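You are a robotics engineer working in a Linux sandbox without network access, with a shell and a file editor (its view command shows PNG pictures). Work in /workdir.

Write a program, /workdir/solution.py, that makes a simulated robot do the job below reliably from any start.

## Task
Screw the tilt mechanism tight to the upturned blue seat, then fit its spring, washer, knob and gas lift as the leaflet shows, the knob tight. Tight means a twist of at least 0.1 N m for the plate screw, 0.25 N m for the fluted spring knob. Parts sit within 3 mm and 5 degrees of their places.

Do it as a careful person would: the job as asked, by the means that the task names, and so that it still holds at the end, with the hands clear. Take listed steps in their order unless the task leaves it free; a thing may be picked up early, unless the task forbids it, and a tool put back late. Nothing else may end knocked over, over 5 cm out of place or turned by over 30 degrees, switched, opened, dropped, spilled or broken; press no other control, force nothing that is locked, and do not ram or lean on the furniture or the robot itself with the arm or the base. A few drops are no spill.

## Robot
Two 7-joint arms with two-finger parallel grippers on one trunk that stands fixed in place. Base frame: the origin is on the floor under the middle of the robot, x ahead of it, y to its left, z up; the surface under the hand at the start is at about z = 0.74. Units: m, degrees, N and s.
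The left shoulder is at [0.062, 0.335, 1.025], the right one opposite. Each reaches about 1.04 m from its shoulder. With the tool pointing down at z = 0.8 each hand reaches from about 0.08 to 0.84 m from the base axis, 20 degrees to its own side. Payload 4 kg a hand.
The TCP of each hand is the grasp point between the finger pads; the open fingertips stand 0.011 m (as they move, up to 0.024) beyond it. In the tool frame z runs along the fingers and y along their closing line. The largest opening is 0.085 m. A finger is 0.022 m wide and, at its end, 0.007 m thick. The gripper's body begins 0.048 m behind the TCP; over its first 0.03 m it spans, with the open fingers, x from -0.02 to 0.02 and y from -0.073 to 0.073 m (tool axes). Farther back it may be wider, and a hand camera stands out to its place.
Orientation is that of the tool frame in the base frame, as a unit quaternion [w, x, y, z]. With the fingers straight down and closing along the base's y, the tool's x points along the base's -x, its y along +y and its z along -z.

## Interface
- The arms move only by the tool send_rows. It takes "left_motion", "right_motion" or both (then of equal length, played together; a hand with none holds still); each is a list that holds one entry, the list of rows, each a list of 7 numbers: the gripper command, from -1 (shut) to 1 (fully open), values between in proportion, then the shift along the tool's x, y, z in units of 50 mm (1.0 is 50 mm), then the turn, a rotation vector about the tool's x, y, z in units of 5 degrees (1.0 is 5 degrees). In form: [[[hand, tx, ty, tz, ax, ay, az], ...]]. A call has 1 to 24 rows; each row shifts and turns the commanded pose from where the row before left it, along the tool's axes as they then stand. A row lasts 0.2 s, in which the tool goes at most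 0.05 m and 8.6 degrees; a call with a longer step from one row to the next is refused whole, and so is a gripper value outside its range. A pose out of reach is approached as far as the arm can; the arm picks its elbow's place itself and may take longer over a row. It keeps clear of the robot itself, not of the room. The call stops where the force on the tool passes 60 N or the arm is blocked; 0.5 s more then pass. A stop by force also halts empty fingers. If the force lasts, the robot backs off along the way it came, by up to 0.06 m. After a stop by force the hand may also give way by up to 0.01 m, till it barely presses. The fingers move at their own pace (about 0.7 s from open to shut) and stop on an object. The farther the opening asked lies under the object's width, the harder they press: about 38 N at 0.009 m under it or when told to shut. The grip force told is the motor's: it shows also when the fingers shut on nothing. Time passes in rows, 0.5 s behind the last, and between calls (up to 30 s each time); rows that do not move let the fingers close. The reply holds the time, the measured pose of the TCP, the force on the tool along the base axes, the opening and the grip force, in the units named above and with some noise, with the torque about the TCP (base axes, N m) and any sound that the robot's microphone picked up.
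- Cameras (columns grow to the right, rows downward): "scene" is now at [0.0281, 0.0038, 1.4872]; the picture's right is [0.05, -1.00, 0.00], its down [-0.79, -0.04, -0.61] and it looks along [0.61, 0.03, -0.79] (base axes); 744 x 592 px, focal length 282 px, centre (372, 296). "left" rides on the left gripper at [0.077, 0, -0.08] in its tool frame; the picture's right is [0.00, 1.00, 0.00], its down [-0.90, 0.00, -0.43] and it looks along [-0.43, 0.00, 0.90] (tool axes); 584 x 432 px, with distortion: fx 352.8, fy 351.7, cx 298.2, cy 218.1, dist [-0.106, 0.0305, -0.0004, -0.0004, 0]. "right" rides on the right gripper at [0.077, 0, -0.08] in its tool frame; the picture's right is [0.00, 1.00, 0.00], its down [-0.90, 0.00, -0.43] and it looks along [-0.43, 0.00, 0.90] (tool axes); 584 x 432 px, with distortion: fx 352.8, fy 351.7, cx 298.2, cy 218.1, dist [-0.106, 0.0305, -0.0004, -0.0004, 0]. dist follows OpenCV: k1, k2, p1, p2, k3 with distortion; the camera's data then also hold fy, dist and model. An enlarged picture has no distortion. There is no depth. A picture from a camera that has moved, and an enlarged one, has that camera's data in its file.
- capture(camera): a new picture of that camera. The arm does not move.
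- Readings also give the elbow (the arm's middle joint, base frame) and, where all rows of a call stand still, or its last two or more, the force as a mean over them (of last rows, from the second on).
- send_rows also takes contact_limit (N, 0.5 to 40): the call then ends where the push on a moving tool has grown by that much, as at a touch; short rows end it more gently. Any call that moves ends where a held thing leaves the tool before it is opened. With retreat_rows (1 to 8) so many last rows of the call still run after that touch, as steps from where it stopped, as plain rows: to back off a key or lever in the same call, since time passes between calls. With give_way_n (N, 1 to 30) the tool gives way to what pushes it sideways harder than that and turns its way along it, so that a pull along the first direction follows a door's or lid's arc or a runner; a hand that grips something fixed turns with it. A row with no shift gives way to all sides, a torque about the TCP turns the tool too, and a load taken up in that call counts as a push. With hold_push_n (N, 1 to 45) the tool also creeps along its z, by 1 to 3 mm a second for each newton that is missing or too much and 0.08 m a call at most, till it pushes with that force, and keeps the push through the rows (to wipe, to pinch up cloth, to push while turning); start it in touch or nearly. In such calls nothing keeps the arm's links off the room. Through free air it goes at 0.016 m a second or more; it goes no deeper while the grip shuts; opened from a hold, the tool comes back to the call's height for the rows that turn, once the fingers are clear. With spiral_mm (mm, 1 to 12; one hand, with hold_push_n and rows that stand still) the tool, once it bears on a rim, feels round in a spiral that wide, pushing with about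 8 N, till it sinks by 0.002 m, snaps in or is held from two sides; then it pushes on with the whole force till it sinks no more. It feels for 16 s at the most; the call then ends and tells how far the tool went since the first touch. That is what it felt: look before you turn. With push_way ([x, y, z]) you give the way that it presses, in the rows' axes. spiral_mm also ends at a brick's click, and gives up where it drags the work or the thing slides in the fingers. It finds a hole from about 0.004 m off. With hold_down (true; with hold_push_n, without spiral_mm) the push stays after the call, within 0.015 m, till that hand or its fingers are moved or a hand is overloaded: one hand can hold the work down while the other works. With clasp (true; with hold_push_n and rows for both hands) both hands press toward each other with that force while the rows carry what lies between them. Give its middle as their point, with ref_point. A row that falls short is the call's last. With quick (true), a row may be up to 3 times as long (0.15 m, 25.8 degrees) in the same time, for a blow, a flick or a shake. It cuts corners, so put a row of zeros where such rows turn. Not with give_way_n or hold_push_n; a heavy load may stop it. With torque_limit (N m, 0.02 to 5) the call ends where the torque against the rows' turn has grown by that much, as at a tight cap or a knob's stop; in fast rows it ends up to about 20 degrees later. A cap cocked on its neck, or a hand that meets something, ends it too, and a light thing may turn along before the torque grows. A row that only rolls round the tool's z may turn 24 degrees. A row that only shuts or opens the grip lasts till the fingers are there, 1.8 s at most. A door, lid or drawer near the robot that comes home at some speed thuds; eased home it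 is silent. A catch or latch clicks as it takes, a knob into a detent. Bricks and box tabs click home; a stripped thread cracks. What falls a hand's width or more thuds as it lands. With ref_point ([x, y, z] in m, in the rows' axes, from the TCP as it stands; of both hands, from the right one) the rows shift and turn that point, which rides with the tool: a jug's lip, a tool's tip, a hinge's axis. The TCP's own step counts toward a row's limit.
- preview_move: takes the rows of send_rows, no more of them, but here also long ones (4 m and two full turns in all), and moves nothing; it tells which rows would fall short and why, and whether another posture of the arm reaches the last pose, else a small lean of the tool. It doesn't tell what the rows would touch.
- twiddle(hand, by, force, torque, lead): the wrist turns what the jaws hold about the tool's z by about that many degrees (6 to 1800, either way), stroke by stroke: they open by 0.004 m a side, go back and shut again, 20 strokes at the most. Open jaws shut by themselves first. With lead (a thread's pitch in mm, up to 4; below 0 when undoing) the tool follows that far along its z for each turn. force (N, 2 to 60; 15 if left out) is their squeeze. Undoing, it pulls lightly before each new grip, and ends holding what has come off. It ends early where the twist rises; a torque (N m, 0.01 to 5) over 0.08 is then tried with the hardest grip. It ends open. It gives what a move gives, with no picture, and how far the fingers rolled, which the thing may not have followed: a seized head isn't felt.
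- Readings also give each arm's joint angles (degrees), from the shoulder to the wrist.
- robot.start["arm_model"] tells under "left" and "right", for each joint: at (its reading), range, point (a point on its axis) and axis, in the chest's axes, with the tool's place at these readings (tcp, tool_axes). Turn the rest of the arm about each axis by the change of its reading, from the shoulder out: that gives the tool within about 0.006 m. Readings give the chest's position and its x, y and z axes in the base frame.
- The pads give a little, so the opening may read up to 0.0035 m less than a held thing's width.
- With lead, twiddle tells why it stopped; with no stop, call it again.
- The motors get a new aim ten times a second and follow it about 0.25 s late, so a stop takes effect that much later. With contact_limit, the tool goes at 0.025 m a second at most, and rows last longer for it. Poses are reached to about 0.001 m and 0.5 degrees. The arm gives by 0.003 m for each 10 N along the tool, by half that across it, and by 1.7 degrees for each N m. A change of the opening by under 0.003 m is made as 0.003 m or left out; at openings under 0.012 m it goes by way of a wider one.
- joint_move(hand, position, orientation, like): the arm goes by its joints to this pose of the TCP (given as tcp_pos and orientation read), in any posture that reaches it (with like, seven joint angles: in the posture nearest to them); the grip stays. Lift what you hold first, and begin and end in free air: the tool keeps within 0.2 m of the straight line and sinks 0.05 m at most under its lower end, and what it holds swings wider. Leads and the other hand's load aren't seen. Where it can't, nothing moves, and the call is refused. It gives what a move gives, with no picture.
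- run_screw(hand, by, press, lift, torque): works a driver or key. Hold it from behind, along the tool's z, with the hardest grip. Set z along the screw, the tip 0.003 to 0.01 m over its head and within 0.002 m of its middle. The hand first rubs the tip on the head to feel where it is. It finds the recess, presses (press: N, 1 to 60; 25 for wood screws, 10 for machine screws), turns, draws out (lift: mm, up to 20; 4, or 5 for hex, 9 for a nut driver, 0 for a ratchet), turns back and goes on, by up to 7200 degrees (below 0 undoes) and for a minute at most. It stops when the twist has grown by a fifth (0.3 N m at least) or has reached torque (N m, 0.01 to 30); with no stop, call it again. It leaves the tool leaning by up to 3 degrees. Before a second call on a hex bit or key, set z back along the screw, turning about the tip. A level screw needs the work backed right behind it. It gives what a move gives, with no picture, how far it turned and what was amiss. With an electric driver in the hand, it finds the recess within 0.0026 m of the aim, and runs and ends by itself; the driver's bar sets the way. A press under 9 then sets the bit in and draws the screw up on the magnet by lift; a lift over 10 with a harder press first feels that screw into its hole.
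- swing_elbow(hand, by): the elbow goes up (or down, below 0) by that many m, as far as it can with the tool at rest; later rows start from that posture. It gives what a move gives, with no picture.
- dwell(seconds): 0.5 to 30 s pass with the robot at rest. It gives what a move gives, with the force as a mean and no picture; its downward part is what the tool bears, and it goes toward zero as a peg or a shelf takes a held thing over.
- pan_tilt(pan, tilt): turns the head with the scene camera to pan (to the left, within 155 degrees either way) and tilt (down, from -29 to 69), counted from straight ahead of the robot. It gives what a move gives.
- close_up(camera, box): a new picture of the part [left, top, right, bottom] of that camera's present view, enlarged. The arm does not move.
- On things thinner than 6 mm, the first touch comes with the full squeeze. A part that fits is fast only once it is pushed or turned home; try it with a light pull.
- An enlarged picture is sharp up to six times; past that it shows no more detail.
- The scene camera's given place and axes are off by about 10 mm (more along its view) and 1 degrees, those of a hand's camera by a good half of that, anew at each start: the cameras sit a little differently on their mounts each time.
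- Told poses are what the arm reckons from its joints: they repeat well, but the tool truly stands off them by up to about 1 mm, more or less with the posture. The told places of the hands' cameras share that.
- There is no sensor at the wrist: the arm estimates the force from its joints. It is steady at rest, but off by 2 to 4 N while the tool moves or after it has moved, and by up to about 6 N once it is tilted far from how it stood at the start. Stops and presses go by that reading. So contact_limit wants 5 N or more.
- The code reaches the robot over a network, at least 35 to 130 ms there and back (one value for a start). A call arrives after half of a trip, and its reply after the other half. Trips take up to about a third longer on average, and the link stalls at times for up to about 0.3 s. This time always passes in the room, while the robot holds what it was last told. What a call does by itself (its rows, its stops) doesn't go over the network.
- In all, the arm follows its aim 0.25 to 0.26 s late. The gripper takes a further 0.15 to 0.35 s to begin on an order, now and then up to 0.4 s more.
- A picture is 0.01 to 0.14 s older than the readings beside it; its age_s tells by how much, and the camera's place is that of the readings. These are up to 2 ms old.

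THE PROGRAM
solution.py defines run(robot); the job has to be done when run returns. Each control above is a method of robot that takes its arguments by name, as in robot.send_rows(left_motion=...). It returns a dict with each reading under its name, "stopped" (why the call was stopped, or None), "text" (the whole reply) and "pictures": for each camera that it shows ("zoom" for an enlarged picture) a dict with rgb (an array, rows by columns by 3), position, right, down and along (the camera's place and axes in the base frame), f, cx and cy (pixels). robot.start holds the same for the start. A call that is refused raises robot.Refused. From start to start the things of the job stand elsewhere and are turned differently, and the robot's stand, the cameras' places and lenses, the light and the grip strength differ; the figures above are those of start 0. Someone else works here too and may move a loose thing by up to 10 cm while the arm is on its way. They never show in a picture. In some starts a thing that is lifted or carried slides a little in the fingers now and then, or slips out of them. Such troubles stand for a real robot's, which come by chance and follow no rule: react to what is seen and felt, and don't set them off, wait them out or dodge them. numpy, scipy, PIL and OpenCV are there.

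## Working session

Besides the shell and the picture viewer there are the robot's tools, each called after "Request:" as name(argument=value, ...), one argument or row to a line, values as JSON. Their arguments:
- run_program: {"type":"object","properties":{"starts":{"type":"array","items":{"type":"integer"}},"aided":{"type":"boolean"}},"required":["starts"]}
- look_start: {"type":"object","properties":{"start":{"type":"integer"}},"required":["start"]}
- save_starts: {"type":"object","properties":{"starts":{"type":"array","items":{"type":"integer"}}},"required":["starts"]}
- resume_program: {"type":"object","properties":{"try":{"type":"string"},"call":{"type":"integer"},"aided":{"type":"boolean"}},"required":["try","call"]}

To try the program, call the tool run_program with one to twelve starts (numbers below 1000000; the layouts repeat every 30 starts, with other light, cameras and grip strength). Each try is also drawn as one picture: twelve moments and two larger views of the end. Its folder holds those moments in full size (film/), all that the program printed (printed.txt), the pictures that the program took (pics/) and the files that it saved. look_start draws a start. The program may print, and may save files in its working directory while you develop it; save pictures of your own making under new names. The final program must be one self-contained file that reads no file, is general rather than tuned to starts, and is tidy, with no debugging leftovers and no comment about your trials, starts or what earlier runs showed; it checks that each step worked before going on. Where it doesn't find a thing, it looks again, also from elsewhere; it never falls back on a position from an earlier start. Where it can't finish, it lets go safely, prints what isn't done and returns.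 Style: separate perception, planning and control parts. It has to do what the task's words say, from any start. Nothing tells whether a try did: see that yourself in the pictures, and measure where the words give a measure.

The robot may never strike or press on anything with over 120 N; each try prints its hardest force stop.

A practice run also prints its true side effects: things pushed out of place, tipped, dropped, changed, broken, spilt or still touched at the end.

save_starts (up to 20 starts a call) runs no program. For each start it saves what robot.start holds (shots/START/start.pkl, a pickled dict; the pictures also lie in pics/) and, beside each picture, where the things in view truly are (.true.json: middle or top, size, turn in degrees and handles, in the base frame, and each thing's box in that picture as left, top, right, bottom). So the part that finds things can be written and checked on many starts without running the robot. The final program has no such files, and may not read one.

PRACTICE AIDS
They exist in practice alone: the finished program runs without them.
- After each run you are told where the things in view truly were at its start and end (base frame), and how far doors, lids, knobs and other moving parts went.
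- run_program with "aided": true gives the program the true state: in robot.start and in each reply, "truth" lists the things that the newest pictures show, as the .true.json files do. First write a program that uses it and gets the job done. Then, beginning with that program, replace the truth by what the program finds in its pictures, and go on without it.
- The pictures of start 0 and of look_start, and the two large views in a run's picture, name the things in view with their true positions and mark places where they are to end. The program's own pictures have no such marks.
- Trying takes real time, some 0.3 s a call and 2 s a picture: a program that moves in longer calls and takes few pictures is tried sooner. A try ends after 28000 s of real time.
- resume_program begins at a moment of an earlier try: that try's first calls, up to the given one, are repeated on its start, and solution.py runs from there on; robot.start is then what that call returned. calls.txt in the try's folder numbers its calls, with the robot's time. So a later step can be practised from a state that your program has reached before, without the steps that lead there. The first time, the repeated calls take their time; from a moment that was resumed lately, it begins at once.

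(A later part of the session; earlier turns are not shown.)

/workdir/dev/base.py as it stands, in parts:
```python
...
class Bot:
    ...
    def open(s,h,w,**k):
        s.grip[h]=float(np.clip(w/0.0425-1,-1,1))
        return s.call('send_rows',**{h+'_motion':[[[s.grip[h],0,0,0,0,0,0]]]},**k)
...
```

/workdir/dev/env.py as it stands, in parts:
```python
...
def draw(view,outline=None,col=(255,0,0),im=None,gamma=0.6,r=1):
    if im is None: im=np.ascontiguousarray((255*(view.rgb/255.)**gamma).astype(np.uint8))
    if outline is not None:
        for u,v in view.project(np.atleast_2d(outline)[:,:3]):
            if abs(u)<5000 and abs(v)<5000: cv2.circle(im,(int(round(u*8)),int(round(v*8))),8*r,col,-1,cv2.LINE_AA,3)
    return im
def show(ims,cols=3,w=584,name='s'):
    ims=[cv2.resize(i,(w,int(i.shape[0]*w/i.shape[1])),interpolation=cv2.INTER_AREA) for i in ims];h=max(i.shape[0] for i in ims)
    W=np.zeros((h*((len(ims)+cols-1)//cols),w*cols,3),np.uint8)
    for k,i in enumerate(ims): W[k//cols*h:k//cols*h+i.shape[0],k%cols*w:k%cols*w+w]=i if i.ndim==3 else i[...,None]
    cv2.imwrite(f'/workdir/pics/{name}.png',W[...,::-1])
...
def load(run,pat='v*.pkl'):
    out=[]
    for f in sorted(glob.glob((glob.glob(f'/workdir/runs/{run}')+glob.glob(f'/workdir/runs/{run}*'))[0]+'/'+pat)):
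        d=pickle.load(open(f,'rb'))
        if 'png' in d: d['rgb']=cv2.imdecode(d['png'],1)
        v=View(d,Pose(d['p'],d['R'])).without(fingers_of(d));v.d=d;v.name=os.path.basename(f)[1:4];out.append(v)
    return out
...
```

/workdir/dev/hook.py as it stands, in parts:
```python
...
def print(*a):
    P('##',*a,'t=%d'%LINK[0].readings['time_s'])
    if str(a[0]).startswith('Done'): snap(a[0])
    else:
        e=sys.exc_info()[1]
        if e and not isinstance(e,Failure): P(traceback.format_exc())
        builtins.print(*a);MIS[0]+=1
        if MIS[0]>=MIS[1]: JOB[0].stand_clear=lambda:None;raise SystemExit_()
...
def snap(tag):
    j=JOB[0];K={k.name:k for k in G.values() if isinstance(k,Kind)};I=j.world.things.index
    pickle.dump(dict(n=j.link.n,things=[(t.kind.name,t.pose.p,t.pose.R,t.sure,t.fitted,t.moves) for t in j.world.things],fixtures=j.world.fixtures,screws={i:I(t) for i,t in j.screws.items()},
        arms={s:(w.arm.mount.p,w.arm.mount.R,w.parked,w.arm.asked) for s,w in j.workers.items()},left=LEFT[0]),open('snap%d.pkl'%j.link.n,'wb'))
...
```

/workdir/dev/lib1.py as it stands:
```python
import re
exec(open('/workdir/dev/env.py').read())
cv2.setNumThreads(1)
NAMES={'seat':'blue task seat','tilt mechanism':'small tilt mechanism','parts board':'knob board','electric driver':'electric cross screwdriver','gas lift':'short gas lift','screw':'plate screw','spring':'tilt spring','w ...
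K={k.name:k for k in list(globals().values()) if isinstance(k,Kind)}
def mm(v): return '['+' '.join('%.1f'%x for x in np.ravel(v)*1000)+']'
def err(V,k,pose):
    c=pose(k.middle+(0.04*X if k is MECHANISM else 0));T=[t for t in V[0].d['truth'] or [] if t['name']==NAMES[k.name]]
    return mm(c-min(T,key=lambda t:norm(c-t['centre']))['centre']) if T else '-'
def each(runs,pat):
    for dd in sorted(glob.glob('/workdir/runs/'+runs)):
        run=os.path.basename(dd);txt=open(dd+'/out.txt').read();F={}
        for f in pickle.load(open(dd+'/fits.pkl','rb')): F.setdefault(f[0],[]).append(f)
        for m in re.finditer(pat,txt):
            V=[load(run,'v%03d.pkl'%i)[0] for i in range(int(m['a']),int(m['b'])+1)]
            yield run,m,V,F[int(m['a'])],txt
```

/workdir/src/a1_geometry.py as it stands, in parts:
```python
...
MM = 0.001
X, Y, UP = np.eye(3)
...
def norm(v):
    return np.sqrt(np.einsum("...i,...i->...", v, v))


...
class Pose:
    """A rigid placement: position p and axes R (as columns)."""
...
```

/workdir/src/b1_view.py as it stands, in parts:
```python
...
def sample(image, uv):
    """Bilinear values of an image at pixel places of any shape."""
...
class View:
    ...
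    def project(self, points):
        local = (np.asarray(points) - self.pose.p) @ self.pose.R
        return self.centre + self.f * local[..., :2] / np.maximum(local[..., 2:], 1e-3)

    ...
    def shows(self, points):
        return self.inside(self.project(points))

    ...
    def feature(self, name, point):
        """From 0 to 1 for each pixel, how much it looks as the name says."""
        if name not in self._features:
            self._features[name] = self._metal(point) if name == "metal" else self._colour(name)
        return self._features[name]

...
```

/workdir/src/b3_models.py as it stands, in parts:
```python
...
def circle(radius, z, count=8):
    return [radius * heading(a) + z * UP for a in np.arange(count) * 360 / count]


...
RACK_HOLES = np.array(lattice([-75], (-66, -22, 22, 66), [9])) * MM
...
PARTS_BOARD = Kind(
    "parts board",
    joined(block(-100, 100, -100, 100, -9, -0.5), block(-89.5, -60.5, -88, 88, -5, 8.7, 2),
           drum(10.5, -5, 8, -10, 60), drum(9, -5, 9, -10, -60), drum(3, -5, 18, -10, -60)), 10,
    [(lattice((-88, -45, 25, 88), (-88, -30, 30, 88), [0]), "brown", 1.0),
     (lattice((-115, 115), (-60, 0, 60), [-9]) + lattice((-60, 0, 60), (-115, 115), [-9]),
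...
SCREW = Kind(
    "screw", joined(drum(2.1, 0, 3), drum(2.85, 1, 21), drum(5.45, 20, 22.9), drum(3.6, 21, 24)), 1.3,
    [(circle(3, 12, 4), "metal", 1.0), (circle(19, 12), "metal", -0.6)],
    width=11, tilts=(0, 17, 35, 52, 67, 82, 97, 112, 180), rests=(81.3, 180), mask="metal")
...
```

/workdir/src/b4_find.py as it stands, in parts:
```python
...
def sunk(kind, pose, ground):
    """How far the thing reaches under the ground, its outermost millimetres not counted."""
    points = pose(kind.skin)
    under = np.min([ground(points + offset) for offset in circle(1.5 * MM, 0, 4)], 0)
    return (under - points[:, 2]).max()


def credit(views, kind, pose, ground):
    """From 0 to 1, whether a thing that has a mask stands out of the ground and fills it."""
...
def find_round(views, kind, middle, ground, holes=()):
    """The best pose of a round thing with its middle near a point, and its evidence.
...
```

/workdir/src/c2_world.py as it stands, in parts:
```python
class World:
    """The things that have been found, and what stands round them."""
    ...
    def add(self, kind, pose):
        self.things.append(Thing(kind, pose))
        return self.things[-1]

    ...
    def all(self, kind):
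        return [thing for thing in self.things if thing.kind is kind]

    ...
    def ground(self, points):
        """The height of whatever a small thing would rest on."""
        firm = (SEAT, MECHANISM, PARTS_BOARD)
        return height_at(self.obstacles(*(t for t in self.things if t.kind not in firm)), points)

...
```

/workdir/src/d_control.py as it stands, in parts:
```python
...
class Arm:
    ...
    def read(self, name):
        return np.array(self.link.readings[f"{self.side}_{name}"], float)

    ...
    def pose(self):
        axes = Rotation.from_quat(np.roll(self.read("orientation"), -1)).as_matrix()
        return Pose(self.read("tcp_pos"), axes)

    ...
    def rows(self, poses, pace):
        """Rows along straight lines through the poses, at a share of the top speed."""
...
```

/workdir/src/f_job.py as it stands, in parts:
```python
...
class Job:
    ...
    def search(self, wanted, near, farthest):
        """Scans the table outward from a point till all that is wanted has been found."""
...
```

View /workdir/pics/s.png

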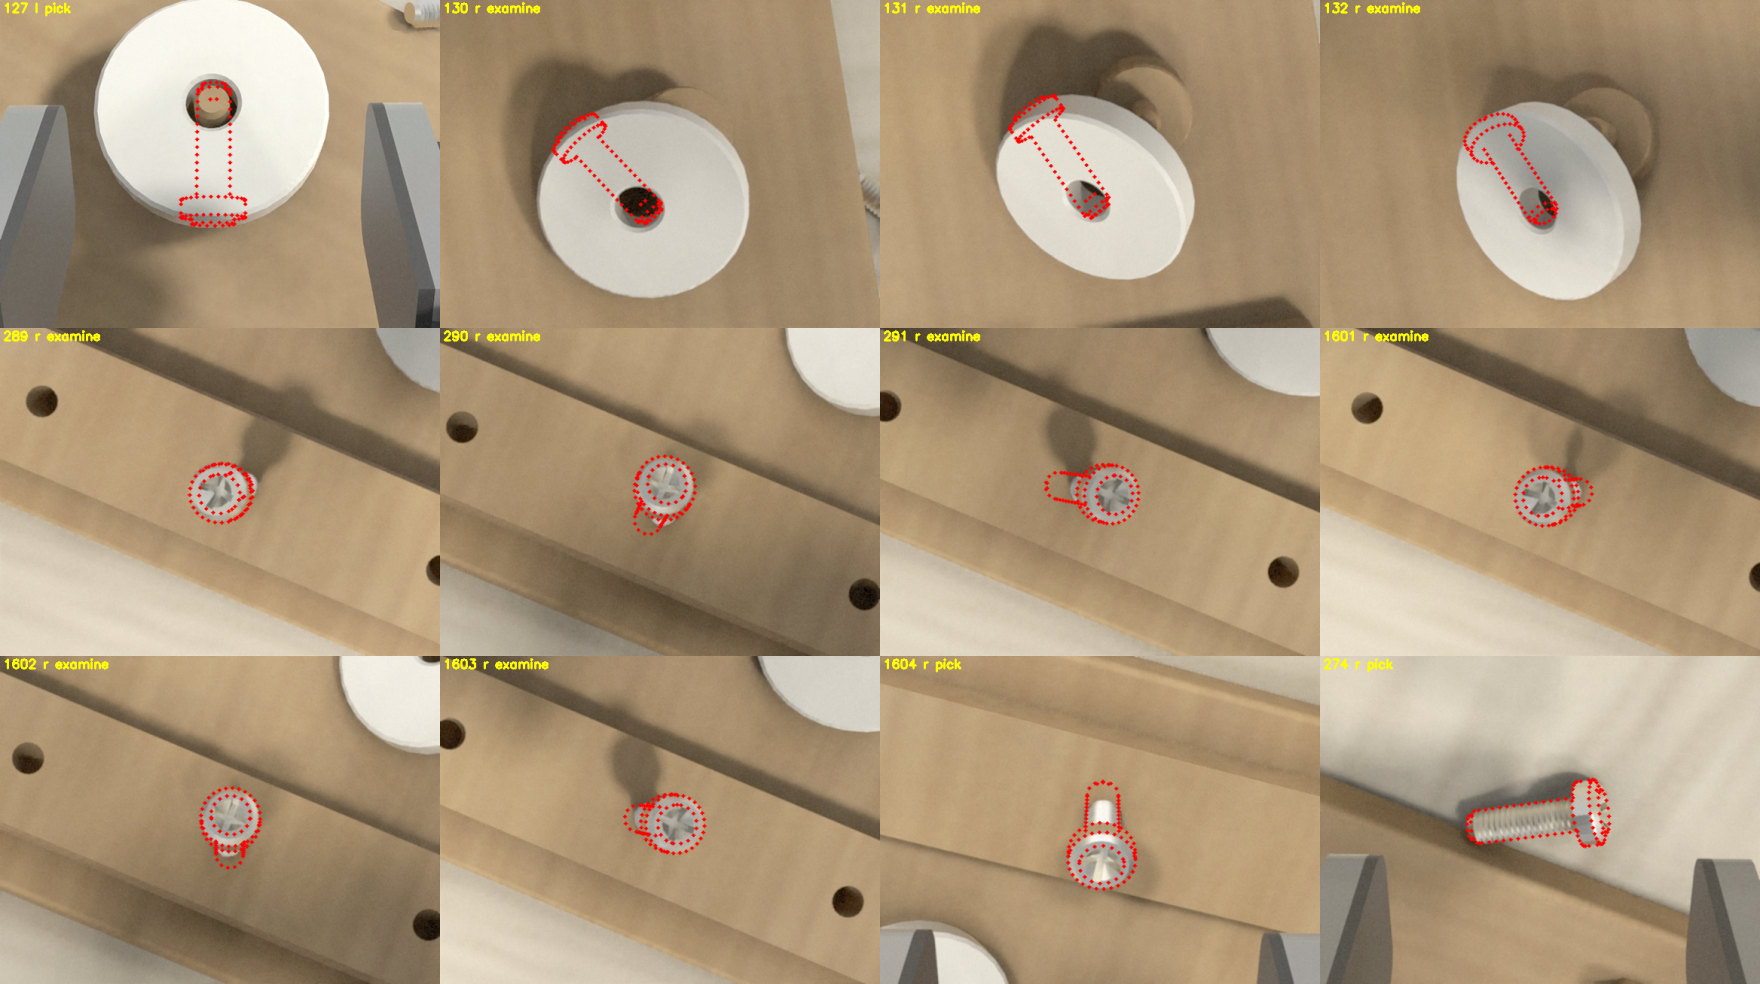

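```bash
cd /workdir; sed -n 1,135p src/b1_view.py; grep -h "washer" runs/044_start27/sight.txt | head -8; grep "round washer" runs/044_start27/out.txt | head -3; cat dev/n3.py | head -30
```

```text
# ======================================================================================
# Perception
# ======================================================================================

TONE = np.array([[1 / 3, 1 / 3, 1 / 3], [-1.0, 0.0, 1.0], [-0.5, 1.0, -0.5]], np.float32)


def camera_pose(picture):
    axes = np.column_stack([picture["right"], picture["down"], picture["along"]])
    return Pose(picture["position"], spin(rotvec(axes)))


def sample(image, uv):
    """Bilinear values of an image at pixel places of any shape."""
    flat = np.asarray(uv, np.float32).reshape(-1, 2)
    padded = np.concatenate([flat, np.zeros((1024 - len(flat) % 1024, 2), np.float32)])
    values = cv2.remap(image, padded.reshape(-1, 1024, 2), None, cv2.INTER_LINEAR,
                       borderMode=cv2.BORDER_REPLICATE)
    return values.reshape(len(padded), -1)[:len(flat)].reshape(uv.shape[:-1] + image.shape[2:])


def ramp(values, zero, one):
    return np.clip((values - zero) / (one - zero), 0, 1)


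def disc(radius):
    return cv2.getStructuringElement(cv2.MORPH_ELLIPSE, (2 * round(radius) + 1,) * 2)


class View:
    """An undistorted picture with the pose of its camera."""

    def __init__(self, picture, pose):
        self.rgb = np.asarray(picture["rgb"], np.float32)
        self.pose = pose
        self.f = picture["f"]
        self.centre = np.array([picture["cx"], picture["cy"]]) - 0.5
        self.size = np.array(self.rgb.shape[1::-1])
        self.tone = np.log(self.rgb + 12.0) @ TONE.T
        self._slopes, self._features = {}, {}
        self.free = np.zeros(self.rgb.shape[:2], np.uint8)
        self.free[2:-2, 2:-2] = 1

    def without(self, shape):
        """The same view with whatever the shape covers left out."""
        view = copy.copy(self)
        view.free = self.free.copy()
        for solid in shape:
            corners = self.project(rims(solid)).clip(-20000, 20000)
            cv2.fillConvexPoly(view.free, cv2.convexHull(corners.astype(np.int32)), 0)
        return view

    @property
    def eye(self):
        return self.pose.p

    def project(self, points):
        local = (np.asarray(points) - self.pose.p) @ self.pose.R
        return self.centre + self.f * local[..., :2] / np.maximum(local[..., 2:], 1e-3)

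    def ray(self, uv):
        xy = (np.asarray(uv, float) - self.centre) / self.f
        return unit(np.concatenate([xy, np.ones_like(xy[..., :1])], -1) @ self.pose.R.T)

    def at_height(self, uv, z):
        ray = self.ray(uv)
        return self.eye + ray * (z - self.eye[2]) / ray[..., 2:]

    def inside(self, uv):
        return sample(self.free, uv) > 0

    def shows(self, points):
        return self.inside(self.project(points))

    def middle_of(self, points):
        """The middle of those of the points that are in view, or else of all."""
        shown = self.shows(points)
        chosen = points[shown | ~shown.any()]
        return chosen.sum(0) / max(len(chosen), 1)

    def pixels(self, length, point):
        """How many pixels a length spans at the point."""
        return self.f * length / max((np.asarray(point) - self.eye) @ self.pose.axis, 0.02)

    def slopes(self, blur):
        """The change of log colour across a step of that blur: rows, columns, colour by way."""
        blur = max(0.7, round(blur * 2) / 2)
        if blur not in self._slopes:
            soft = cv2.GaussianBlur(self.tone, (0, 0), blur)
            self._slopes[blur] = [cv2.Sobel(soft, cv2.CV_32F, dx, 1 - dx) * (blur * 2.5 / 8)
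                                  for dx in (1, 0)]
        return self._slopes[blur]

    def contrast(self, uv, normal, signed, blur):
        """The step in log colour along the normals; signed ones count only dark to light."""
        gx, gy = self.slopes(blur)
        step = sample(gx, uv) * normal[..., :1] + sample(gy, uv) * normal[..., 1:]
        return np.where(signed, np.maximum(step[..., 0], 0), norm(step)) * self.inside(uv)

    def weave(self, points):
        """The faint variations of brightness, as of cloth, at the points; nought out of view."""
        grain = self.pixels(0.3 * MM, points.reshape(-1, 3).mean(0))
        fine, coarse = (cv2.GaussianBlur(self.tone[..., 0], (0, 0), k * grain) for k in (1, 3))
        uv = self.project(points)
        return sample(np.clip(fine - coarse, -0.02, 0.02), uv) * self.inside(uv)

    def feature(self, name, point):
        """From 0 to 1 for each pixel, how much it looks as the name says."""
        if name not in self._features:
            self._features[name] = self._metal(point) if name == "metal" else self._colour(name)
        return self._features[name]

    def of_feature(self, name, point):
        """The same view with one feature for a picture."""
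        view = copy.copy(self)
        view.tone, view._slopes = np.dstack([0.3 * self.feature(name, point)] * 3), {}
        return view

    def _colour(self, name):
        light, blue, green = cv2.split(cv2.GaussianBlur(self.tone, (0, 0), 1.0))
        shade = np.percentile(light, 90) - light
        neutral = ramp(np.abs(blue), 0.45, 0.25)
        return {"blue": ramp(blue, 0.45, 0.7), "brown": ramp(blue, -0.15, -0.75),
                "red": ramp(green, -0.2, -0.4), "grey": neutral * ramp(shade, 0.3, 0.6),
                "black": neutral * ramp(shade, 0.7, 1.3),
                "white": 0.5 + 0.5 * np.tanh((blue - shade + 0.2) / 0.4)}[name]

    def _metal(self, point):
        """Patches that are crowded with crisp detail, as threads and coils are."""
        detail = cv2.GaussianBlur(self.tone, (0, 0), 1.0) - cv2.GaussianBlur(self.tone, (0, 0), 2.2)
        power = sum(cv2.Sobel(detail, cv2.CV_32F, dx, 1 - dx) ** 2 for dx in (0, 1))
        crisp = np.sqrt((power[..., 0] + 0.5 * power[..., 1]) * np.exp(self.tone[..., 0]))
        crisp = cv2.GaussianBlur(crisp, (0, 0), 0.8)
        gap, core = (disc(self.pixels(size * MM, point)) for size in (0.4, 1.5))
washer v21-24 0.638 7 [567.0 -427.9 758.0]
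washer v21-24 0.396 177 [582.0 -244.9 740.0]
washer v21-24 0.385 176 [564.0 -244.9 740.0]
washer v46-49 0.317 222 [355.0 -358.9 740.0]
washer v46-49 0.308 79 [517.0 -481.9 740.0]
washer v46-49 0.305 211 [448.0 -247.9 740.0]
washer v56-59 0.622 6 [567.0 -426.9 758.0]
washer v56-59 0.230 25 [543.0 -423.9 748.5]
402 round washer v107-109 [587.0 -242.1 742.5] from [-5.1 -2.7 0.7] q 0.33 err [19.0 178.9 -19.5] tilt 0/0
412 round washer v110-112 [560.5 -242.4 743.9] from [3.5 -2.4 -0.7] q 0.35 err [-7.5 178.6 -18.1] tilt 0/0
421 round washer v113-115 [499.9 -202.9 787.2] from [1.1 7.0 10.8] q 0.32 err [-68.1 218.1 25.2] tilt 63/0
exec(open('/workdir/dev/n1.py').read().split("if __name__")[0])
for run,m,V,F,txt in each('039*',r'level tilt mechanism v(?P<a>\d+)-(?P<b>\d+) .* q (?P<q>\S+)'):
    pose=Pose(*F[0][3])
    pp=fit_pose(V,lambda e:plate_edges(e,4),pose,[3,3,2,0,0,1],[1.5,1,0.7])
    ps,q=find_near(V,lambda e:np.vstack([ring(SOCKET_TOP, 0.0195, 24), ring(SOCKET_TOP, 0.0165, 24)]),pp,[6,6,3],0.8)
    pt,q2=find_near(V,stud_edges,pp,[6,6,3],0.8)
    print(run,m['a'],mm(pp.inverse()(ps.p)),'%.2f'%q,mm(pp.inverse()(pt.p)),'%.2f'%q2)
```

```bash
cd /workdir; python3 - <<'E'
import glob,re,collections,numpy as np
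R=[]
for f in sorted(glob.glob('runs/039_start*/out.txt')+glob.glob('runs/044_start*/out.txt')):
    best={}
    for m in re.finditer(r'round screw v(\d+)-\d+ \[(.*?)\] from .* q (\S+) err \[(.*?)\] tilt (\d+)/(\S+)',open(f).read()):
        e=np.array(m[4].split(),float);k=m[1]
        r=(float(m[3]),f.split('/')[1][:3]+'.'+f.split('/')[1][9:],k,np.linalg.norm(e),int(m[5]),m[6],m[2])
        best[k]=max(best.get(k,r),r)
    R+=best.values()
T=[r for r in R if r[3]<5.5];F=[r for r in R if r[3]>=5.5]
print(len(T),len(F))
print('standing',sorted((r[0],r[1],r[2],round(r[3],1),r[4]) for r in T if r[5] in('0','1','2','3')))
print('low true',sorted((r[0],r[1],r[2],round(r[3],1),r[4],r[5]) for r in T if r[5] not in('0','1','2','3'))[:20])
print('high false',sorted((r[0],r[1],r[2],round(r[3]),r[4],r[6]) for r in F)[::-1][:24])
E
for f in runs/039_start*/sight.txt runs/044_start*/sight.txt; do awk -v f=$f '$1=="washer" && $4<6 {if($3>m) m=$3} $1=="washer" && $4>=25 {if($3>n) n=$3} END{printf "%s %s/%s; ",substr(f,6,11),m,n}' $f; done
```

```text
232 607
standing [(0.1, '044.27', '1179', np.float64(1.6), 3), (0.13, '044.27', '137', np.float64(1.3), 1), (0.13, '044.27', '28', np.float64(3.6), 15), (0.14, '039.16', '405', np.float64(2.7), 20), (0.14, '044.27', '349', np.float64(2.0), 16), (0.15, '039.16', '445', np.float64(2.4), 19), (0.15, '039.16', '537', np.float64(4.3), 17), (0.15, '044.27', '768', np.float64(2.5), 14), (0.17, '039.16', '284', np.float64(2.8), 24), (0.2, '044.27', '289', np.float64(1.9), 10), (0.27, '044.27', '1601', np.float64(1.7), 2), (0.32, '039.16', '274', np.float64(3.1), 15), (0.34, '039.16', '469', np.float64(5.2), 34), (0.37, '039.16', '173', np.float64(2.9), 13), (0.43, '039.16', '270', np.float64(4.4), 27), (0.44, '039.16', '183', np.float64(3.2), 21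), (0.45, '039.21', '37', np.float64(2.9), 3), (0.49, '039.2', '40', np.float64(0.7), 1), (0.49, '044.2', '37', np.float64(1.0), 1), (0.5, '039.11', '47', np.float64(0.4), 1), (0.5, '039.15', '37', np.float64(1.0), 2), (0.51, '044.26', '56', np.float64(0.5), 1), (0.52, '039.12', '37', np.float64(0.7), 1), (0.52, '039.3', '40', np.float64(0.9), 2), (0.52, '044.11', '40', np.float64(0.4), 1)]
low true [(0.22, '044.27', '185', np.float64(1.7), 81, '82'), (0.28, '039.14', '59', np.float64(0.4), 88, '82'), (0.29, '039.28', '130', np.float64(1.5), 81, '81'), (0.29, '044.27', '69', np.float64(2.2), 104, '108'), (0.3, '039.28', '122', np.float64(1.9), 54, '82'), (0.3, '044.27', '314', np.float64(1.8), 81, '82'), (0.31, '039.11', '59', np.float64(4.6), 52, '54'), (0.33, '039.28', '83', np.float64(0.8), 81, '76'), (0.33, '044.11', '46', np.float64(2.0), 67, '54'), (0.33, '044.2', '85', np.float64(1.3), 81, '81'), (0.34, '039.2', '37', np.float64(1.0), 81, '81'), (0.34, '044.2', '34', np.float64(0.8), 81, '81'), (0.35, '039.14', '76', np.float64(0.7), 81, '82'), (0.35, '039.15', '120', np.float64(1.5), 81, '82'), (0.35, '039.15', '124', np.float64(1.7), 81, '82'), (0.35, '039.2', '97', np.float64(1.4), 81, '81'), (0.35, '039.28', '134', np.float64(1.4), 81, '81'), (0.35, '039.28', '146', np.float64(1.2), 81, '81'), (0.36, '039.16', '85', np.float64(1.3), 81, '81'), (0.36, '039.28', '138', np.float64(0.9), 81, '81')]
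high false [(0.26, '044.31', '46', 12, 180, '473.1 -469.1 752.3'), (0.24, '044.27', '43', 60, 97, '562.7 -414.3 760.6'), (0.24, '044.27', '1579', 56, 5, '554.1 -409.9 755.4'), (0.24, '039.16', '568', 169, 48, '739.2 -180.6 833.8'), (0.23, '039.16', '163', 84, 81, '646.0 12.8 826.9'), (0.22, '044.27', '130', 62, 96, '562.8 -406.7 759.0'), (0.21, '044.27', '340', 57, 14, '556.4 -408.4 757.2'), (0.21, '044.27', '222', 65, 96, '564.5 -410.5 761.9'), (0.21, '044.27', '1166', 64, 78, '563.8 -408.0 761.7'), (0.21, '039.16', '156', 6, 39, '575.2 -9.5 796.0'), (0.2, '044.27', '765', 65, 98, '564.8 -410.0 760.4'), (0.2, '044.27', '66', 64, 103, '571.5 -414.6 761.0'), (0.2, '044.27', '346', 65, 92, '564.0 -410.3 762.2'), (0.2, '044.27', '1598', 62, 90, '562.3 -409.1 760.9'), (0.19, '044.27', '367', 55, 103, '555.2 -404.3 752.2'), (0.19, '044.27', '301', 54, 100, '548.8 -415.9 759.3'), (0.19, '044.27', '295', 55, 103, '549.6 -416.6 761.8'), (0.19, '044.27', '1585', 49, 81, '546.0 -410.0 752.1'), (0.19, '044.27', '1199', 54, 106, '548.9 -416.1 760.7'), (0.18, '044.27', '370', 63, 77, '558.2 -417.3 769.1'), (0.18, '044.27', '1196', 53, 105, '548.4 -414.3 757.3'), (0.17, '044.27', '792', 54, 108, '549.1 -416.4 761.8'), (0.17, '044.27', '1169', 56, 16, '556.0 -407.6 757.5'), (0.16, '044.27', '304', 57, 17, '553.8 -412.5 755.9')]
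039_start10 0.775/0.374; 039_start11 /0.393; 039_start12 /0.425; 039_start14 0.869/0.537; 039_start15 /0.382; 039_start16 0.845/0.405; 039_start18 0.827/0.503; 039_start2/ 0.813/0.516; 039_start21 /0.454; 039_start28 0.854/0.449; 039_start3/ 0.822/0.472; 039_start6/ 0.823/0.429; 044_start11 /0.382; 044_start16 0.843/0.439; 044_start2/ 0.790/0.517; 044_start24 /0.487; 044_start26 0.787/0.368; 044_start27 /0.396; 044_start28 0.854/0.440; 044_start29 /0.366; 044_start31 0.742/0.440; 044_start35 0.760/0.376; 044_start44 0.822/0.457; 044_start6/ /0.424; 
```

```bash
cd /workdir; sed -n 135,142p src/b1_view.py; cat > dev/n11.py <<'E'
exec(open('/workdir/dev/lib1.py').read())
def world_of(run):
    d=pickle.load(open(sorted(glob.glob(f'/workdir/runs/{run}/snap*.pkl'),key=lambda f:int(re.search(r'snap(\d+)',f)[1]))[1],'rb'));w=World()
    for n,p,R,a,b,c in d['things']: t=w.add(K[n],Pose(p,R));t.sure=a
    w.fixtures=d['fixtures'];return w
if __name__=='__main__':
  ims=[]
  _c=credit
  for run,a in [('044_start27',28),('044_start27',137),('044_start27',289),('044_start27',43),('044_start27',185),('044_start11',40)]:
    V=[load(run,'v%03d.pkl'%i)[0] for i in range(a,a+3)];w=world_of(run);pt=V[0].d['point']
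    holes=w.all(PARTS_BOARD)[0].pose(RACK_HOLES)
    _s=settle
    def settle(*a,**k):
        r=_s(*a,**k);print('   ',err(V,SCREW,r[0]),'tilt %.0f m %.2f a %.1f credit %.2f'%(r[0].tilt,r[1],r[2],credit(V,SCREW,r[0],w.ground)),'hole' if len(a)>5 else '');return r
    print(run,a);p,q=find_round(V,SCREW,pt,w.ground,holes);settle=_s
    print(q,err(V,SCREW,p))
    ims+=[draw(V[1]),(255*V[1].feature('metal',pt)).astype(np.uint8)]
  show(ims,4,440)
E
python3 dev/n11.py 2>&1 | awk '/^044/{n=0} {n++} n<2 || /hole/ || !/tilt/ || n<4'
```

```text
        gap, core = (disc(self.pixels(size * MM, point)) for size in (0.4, 1.5))
        masks = []
        for threshold in np.median(crisp) * np.array([2.1, 2.6, 3.2, 4.0]):
            mask = cv2.morphologyEx(np.uint8(crisp > threshold), cv2.MORPH_CLOSE, gap)
            mask = cv2.morphologyEx(np.uint8(ndimage.binary_fill_holes(mask)), cv2.MORPH_OPEN, core)
            masks.append(cv2.erode(mask, disc(3)))
        return np.mean(masks, 0, np.float32)

044_start27 28
    [-1.1 -1.1 1.3] tilt 1 m 0.44 a 7.1 credit 0.08 
    [-2.8 -2.3 -1.1] tilt 12 m 0.39 a 6.4 credit 0.15 
    [-1.3 -1.1 -0.5] tilt 2 m 0.50 a 7.2 credit 0.06 hole
0.12690752787019502 [0.3 -3.4 -1.0]
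044_start27 137
    [-0.9 -0.6 -0.5] tilt 0 m 0.50 a 8.0 credit 0.25 
    [-1.6 0.7 -0.5] tilt 9 m 0.44 a 7.1 credit 0.39 
    [-1.1 -0.5 -0.6] tilt 1 m 0.53 a 7.5 credit 0.25 hole
0.13047502928431157 [-1.1 -0.5 -0.6]
044_start27 289
    [-1.1 -0.6 -0.5] tilt 1 m 0.47 a 7.6 credit 0.20 
    [-1.6 0.7 -0.7] tilt 10 m 0.42 a 6.8 credit 0.47 
    [-1.3 -1.1 -0.7] tilt 3 m 0.49 a 7.1 credit 0.20 hole
0.19714814109620193 [-1.6 0.7 -0.7]
044_start27 43
    [25.7 52.7 11.6] tilt 97 m 0.24 a 4.4 credit 1.00 
    [23.2 39.4 12.2] tilt 103 m 0.21 a 3.7 credit 1.00 
0.24417712843774952 [25.7 52.7 11.6]
044_start27 185
    [-1.1 -0.9 -0.9] tilt 80 m 0.46 a 8.3 credit 0.47 
    [-0.9 -0.8 -2.1] tilt 90 m 0.40 a 7.0 credit 0.50 
0.21910079401358118 [-1.2 -0.9 -0.7]
044_start11 40
    [-0.1 -0.4 -0.1] tilt 1 m 0.49 a 7.8 credit 1.00 
    [-1.0 2.1 0.7] tilt 18 m 0.42 a 6.8 credit 1.00 
    [-0.1 -0.4 -0.1] tilt 1 m 0.52 a 7.4 credit 1.00 hole
0.5163008018750681 [-0.1 -0.4 -0.1]
```

View /workdir/pics/s.png

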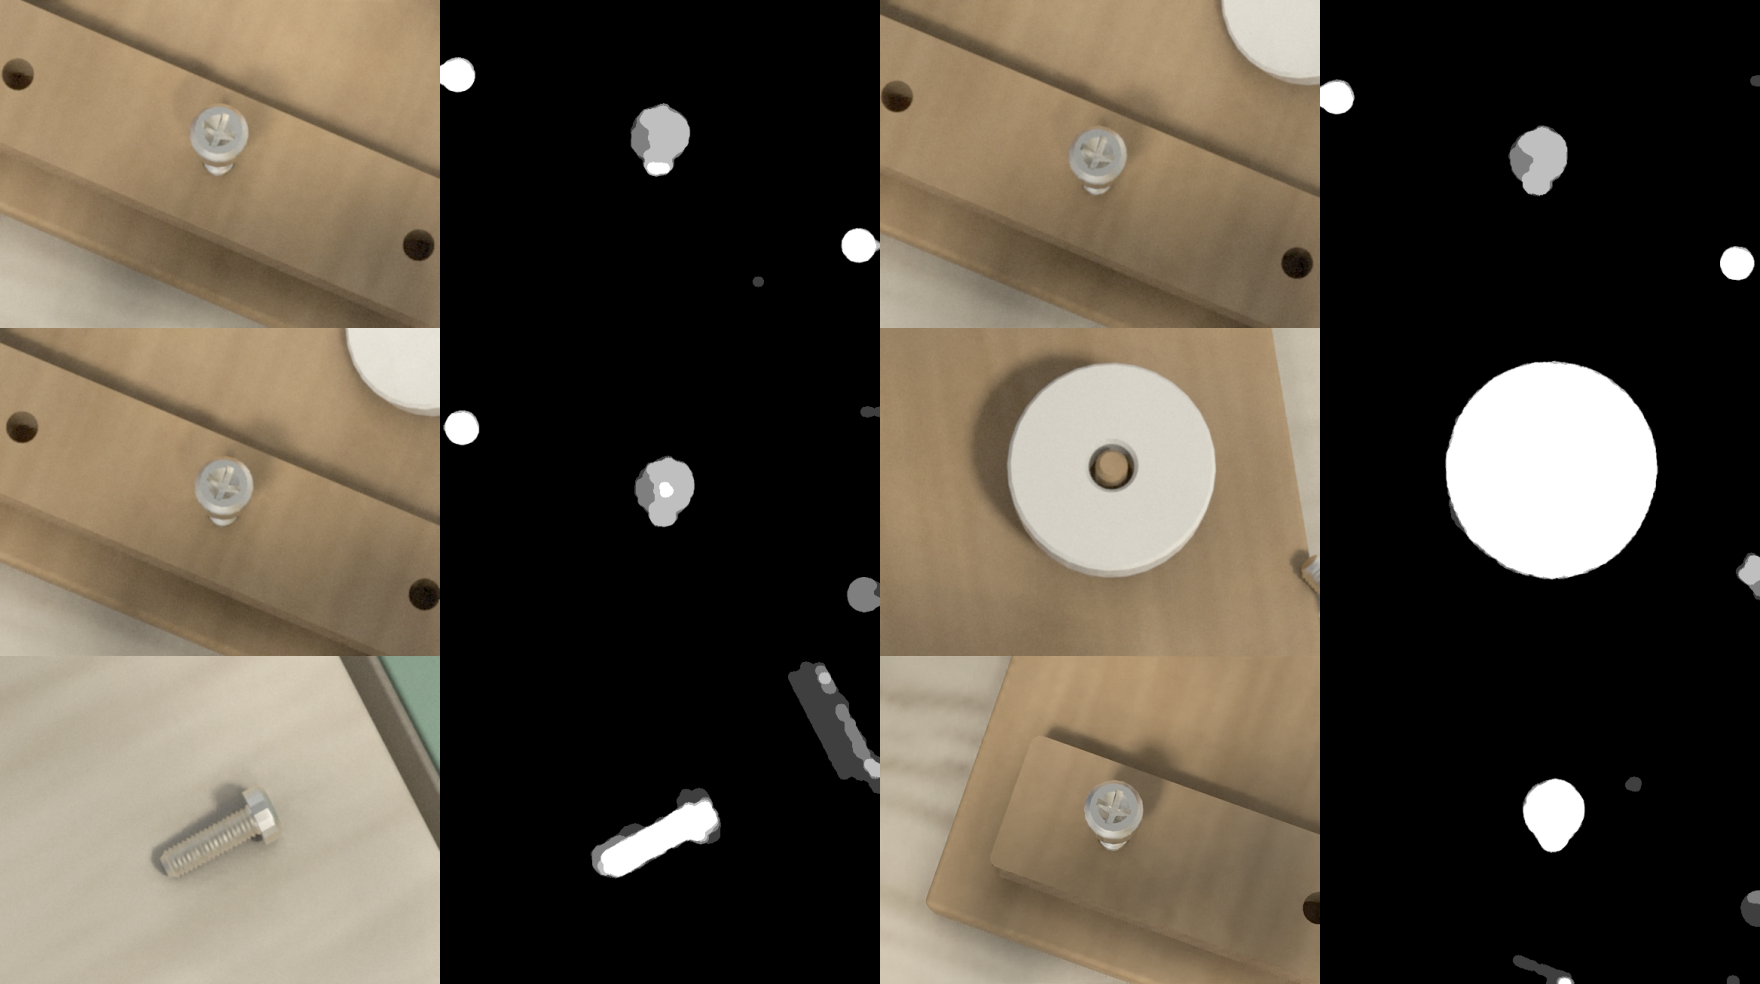

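```bash
cd /workdir; cat > dev/n12.py <<'E'
exec(open('/workdir/dev/n11.py').read().split("\nif __name__")[0])
part=int(sys.argv[1]);jobs=[]
for f in sorted(glob.glob('/workdir/runs/039_start*/out.txt')+glob.glob('/workdir/runs/044_start*/out.txt')):
    run=f.split('/')[3];seen=set();n=0
    for m in re.finditer(r'round screw v(\d+)-\d+ \[(.*?)\] from .* q (\S+) err \[(.*?)\] tilt (\d+)/(\S+)',open(f).read()):
        if m[1] in seen: continue
        seen.add(m[1]);e=norm(np.array(m[4].split(),float));q=float(m[3])
        if e<5.5 and q>0.42 and m[6] in('81','82') and int(m[1])%4: continue
        if run in('044_start27','039_start16') and e>5.5:
            n+=1
            if n>25 and n%8 and q<0.15: continue
        jobs.append((run,int(m[1])))
print(len(jobs));OUT=[];W={}
_c=credit;_s=settle
for run,a in jobs[part::2]:
    try: w=W.get(run) or W.setdefault(run,world_of(run));V=[load(run,'v%03d.pkl'%i)[0] for i in range(a,a+3)]
    except Exception as e: continue
    pt=V[0].d['point'];holes=w.all(PARTS_BOARD)[0].pose(RACK_HOLES);rows=[];raw=[]
    T=[t['centre'] for t in V[0].d['truth'] if t['name']=='plate screw']
    def settle(*a,**k):
        r=_s(*a,**k);raw.append((r,len(a)>5));return r
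    def credit(views,kind,pose,ground):
        pts=pose(np.linspace(0.08,0.92,11)[:,None]*kind.length*UP);pts=pts[pts[:,2]>ground(pts)]
        val=lambda pts:np.concatenate([sample(v.feature('metal',pose.p),v.project(pts[v.shows(pts)])) for v in views if len(pts) and v.shows(pts).any()]+[np.zeros(0)])
        rows.append(dict(e=min([norm(pose(kind.middle)-t) for t in T],default=1)*1000,tilt=pose.tilt,vals=val(pts),around=val(pose(np.array(circle(9*MM,0.013,12)))),sunk=sunk(kind,pose,ground),pose=(pose.p,pose.R)))
        return _c(views,kind,pose,ground)
    find_round(V,SCREW,pt,w.ground,holes)
    for row in rows:
        r,h=[x for x in raw if x[0][0].p is row['pose'][0]][0];row.update(m=r[1],a=r[2],hole=h,k=[x[0] is r for x in raw].index(True))
    OUT.append((run,a,rows,min([norm(pt-t) for t in T],default=1)*1000))
pickle.dump(OUT,open(f'/tmp/scr{part}.pkl','wb'))
E
(timeout 570 python3 dev/n12.py 0 & timeout 570 python3 dev/n12.py 1; wait); ls -la /tmp/scr*.pkl
```

```text
400
400
-rw-r--r-- 1 agent agent 1305281 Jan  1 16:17 /tmp/scr0.pkl
-rw-r--r-- 1 agent agent 1301052 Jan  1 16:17 /tmp/scr1.pkl
```

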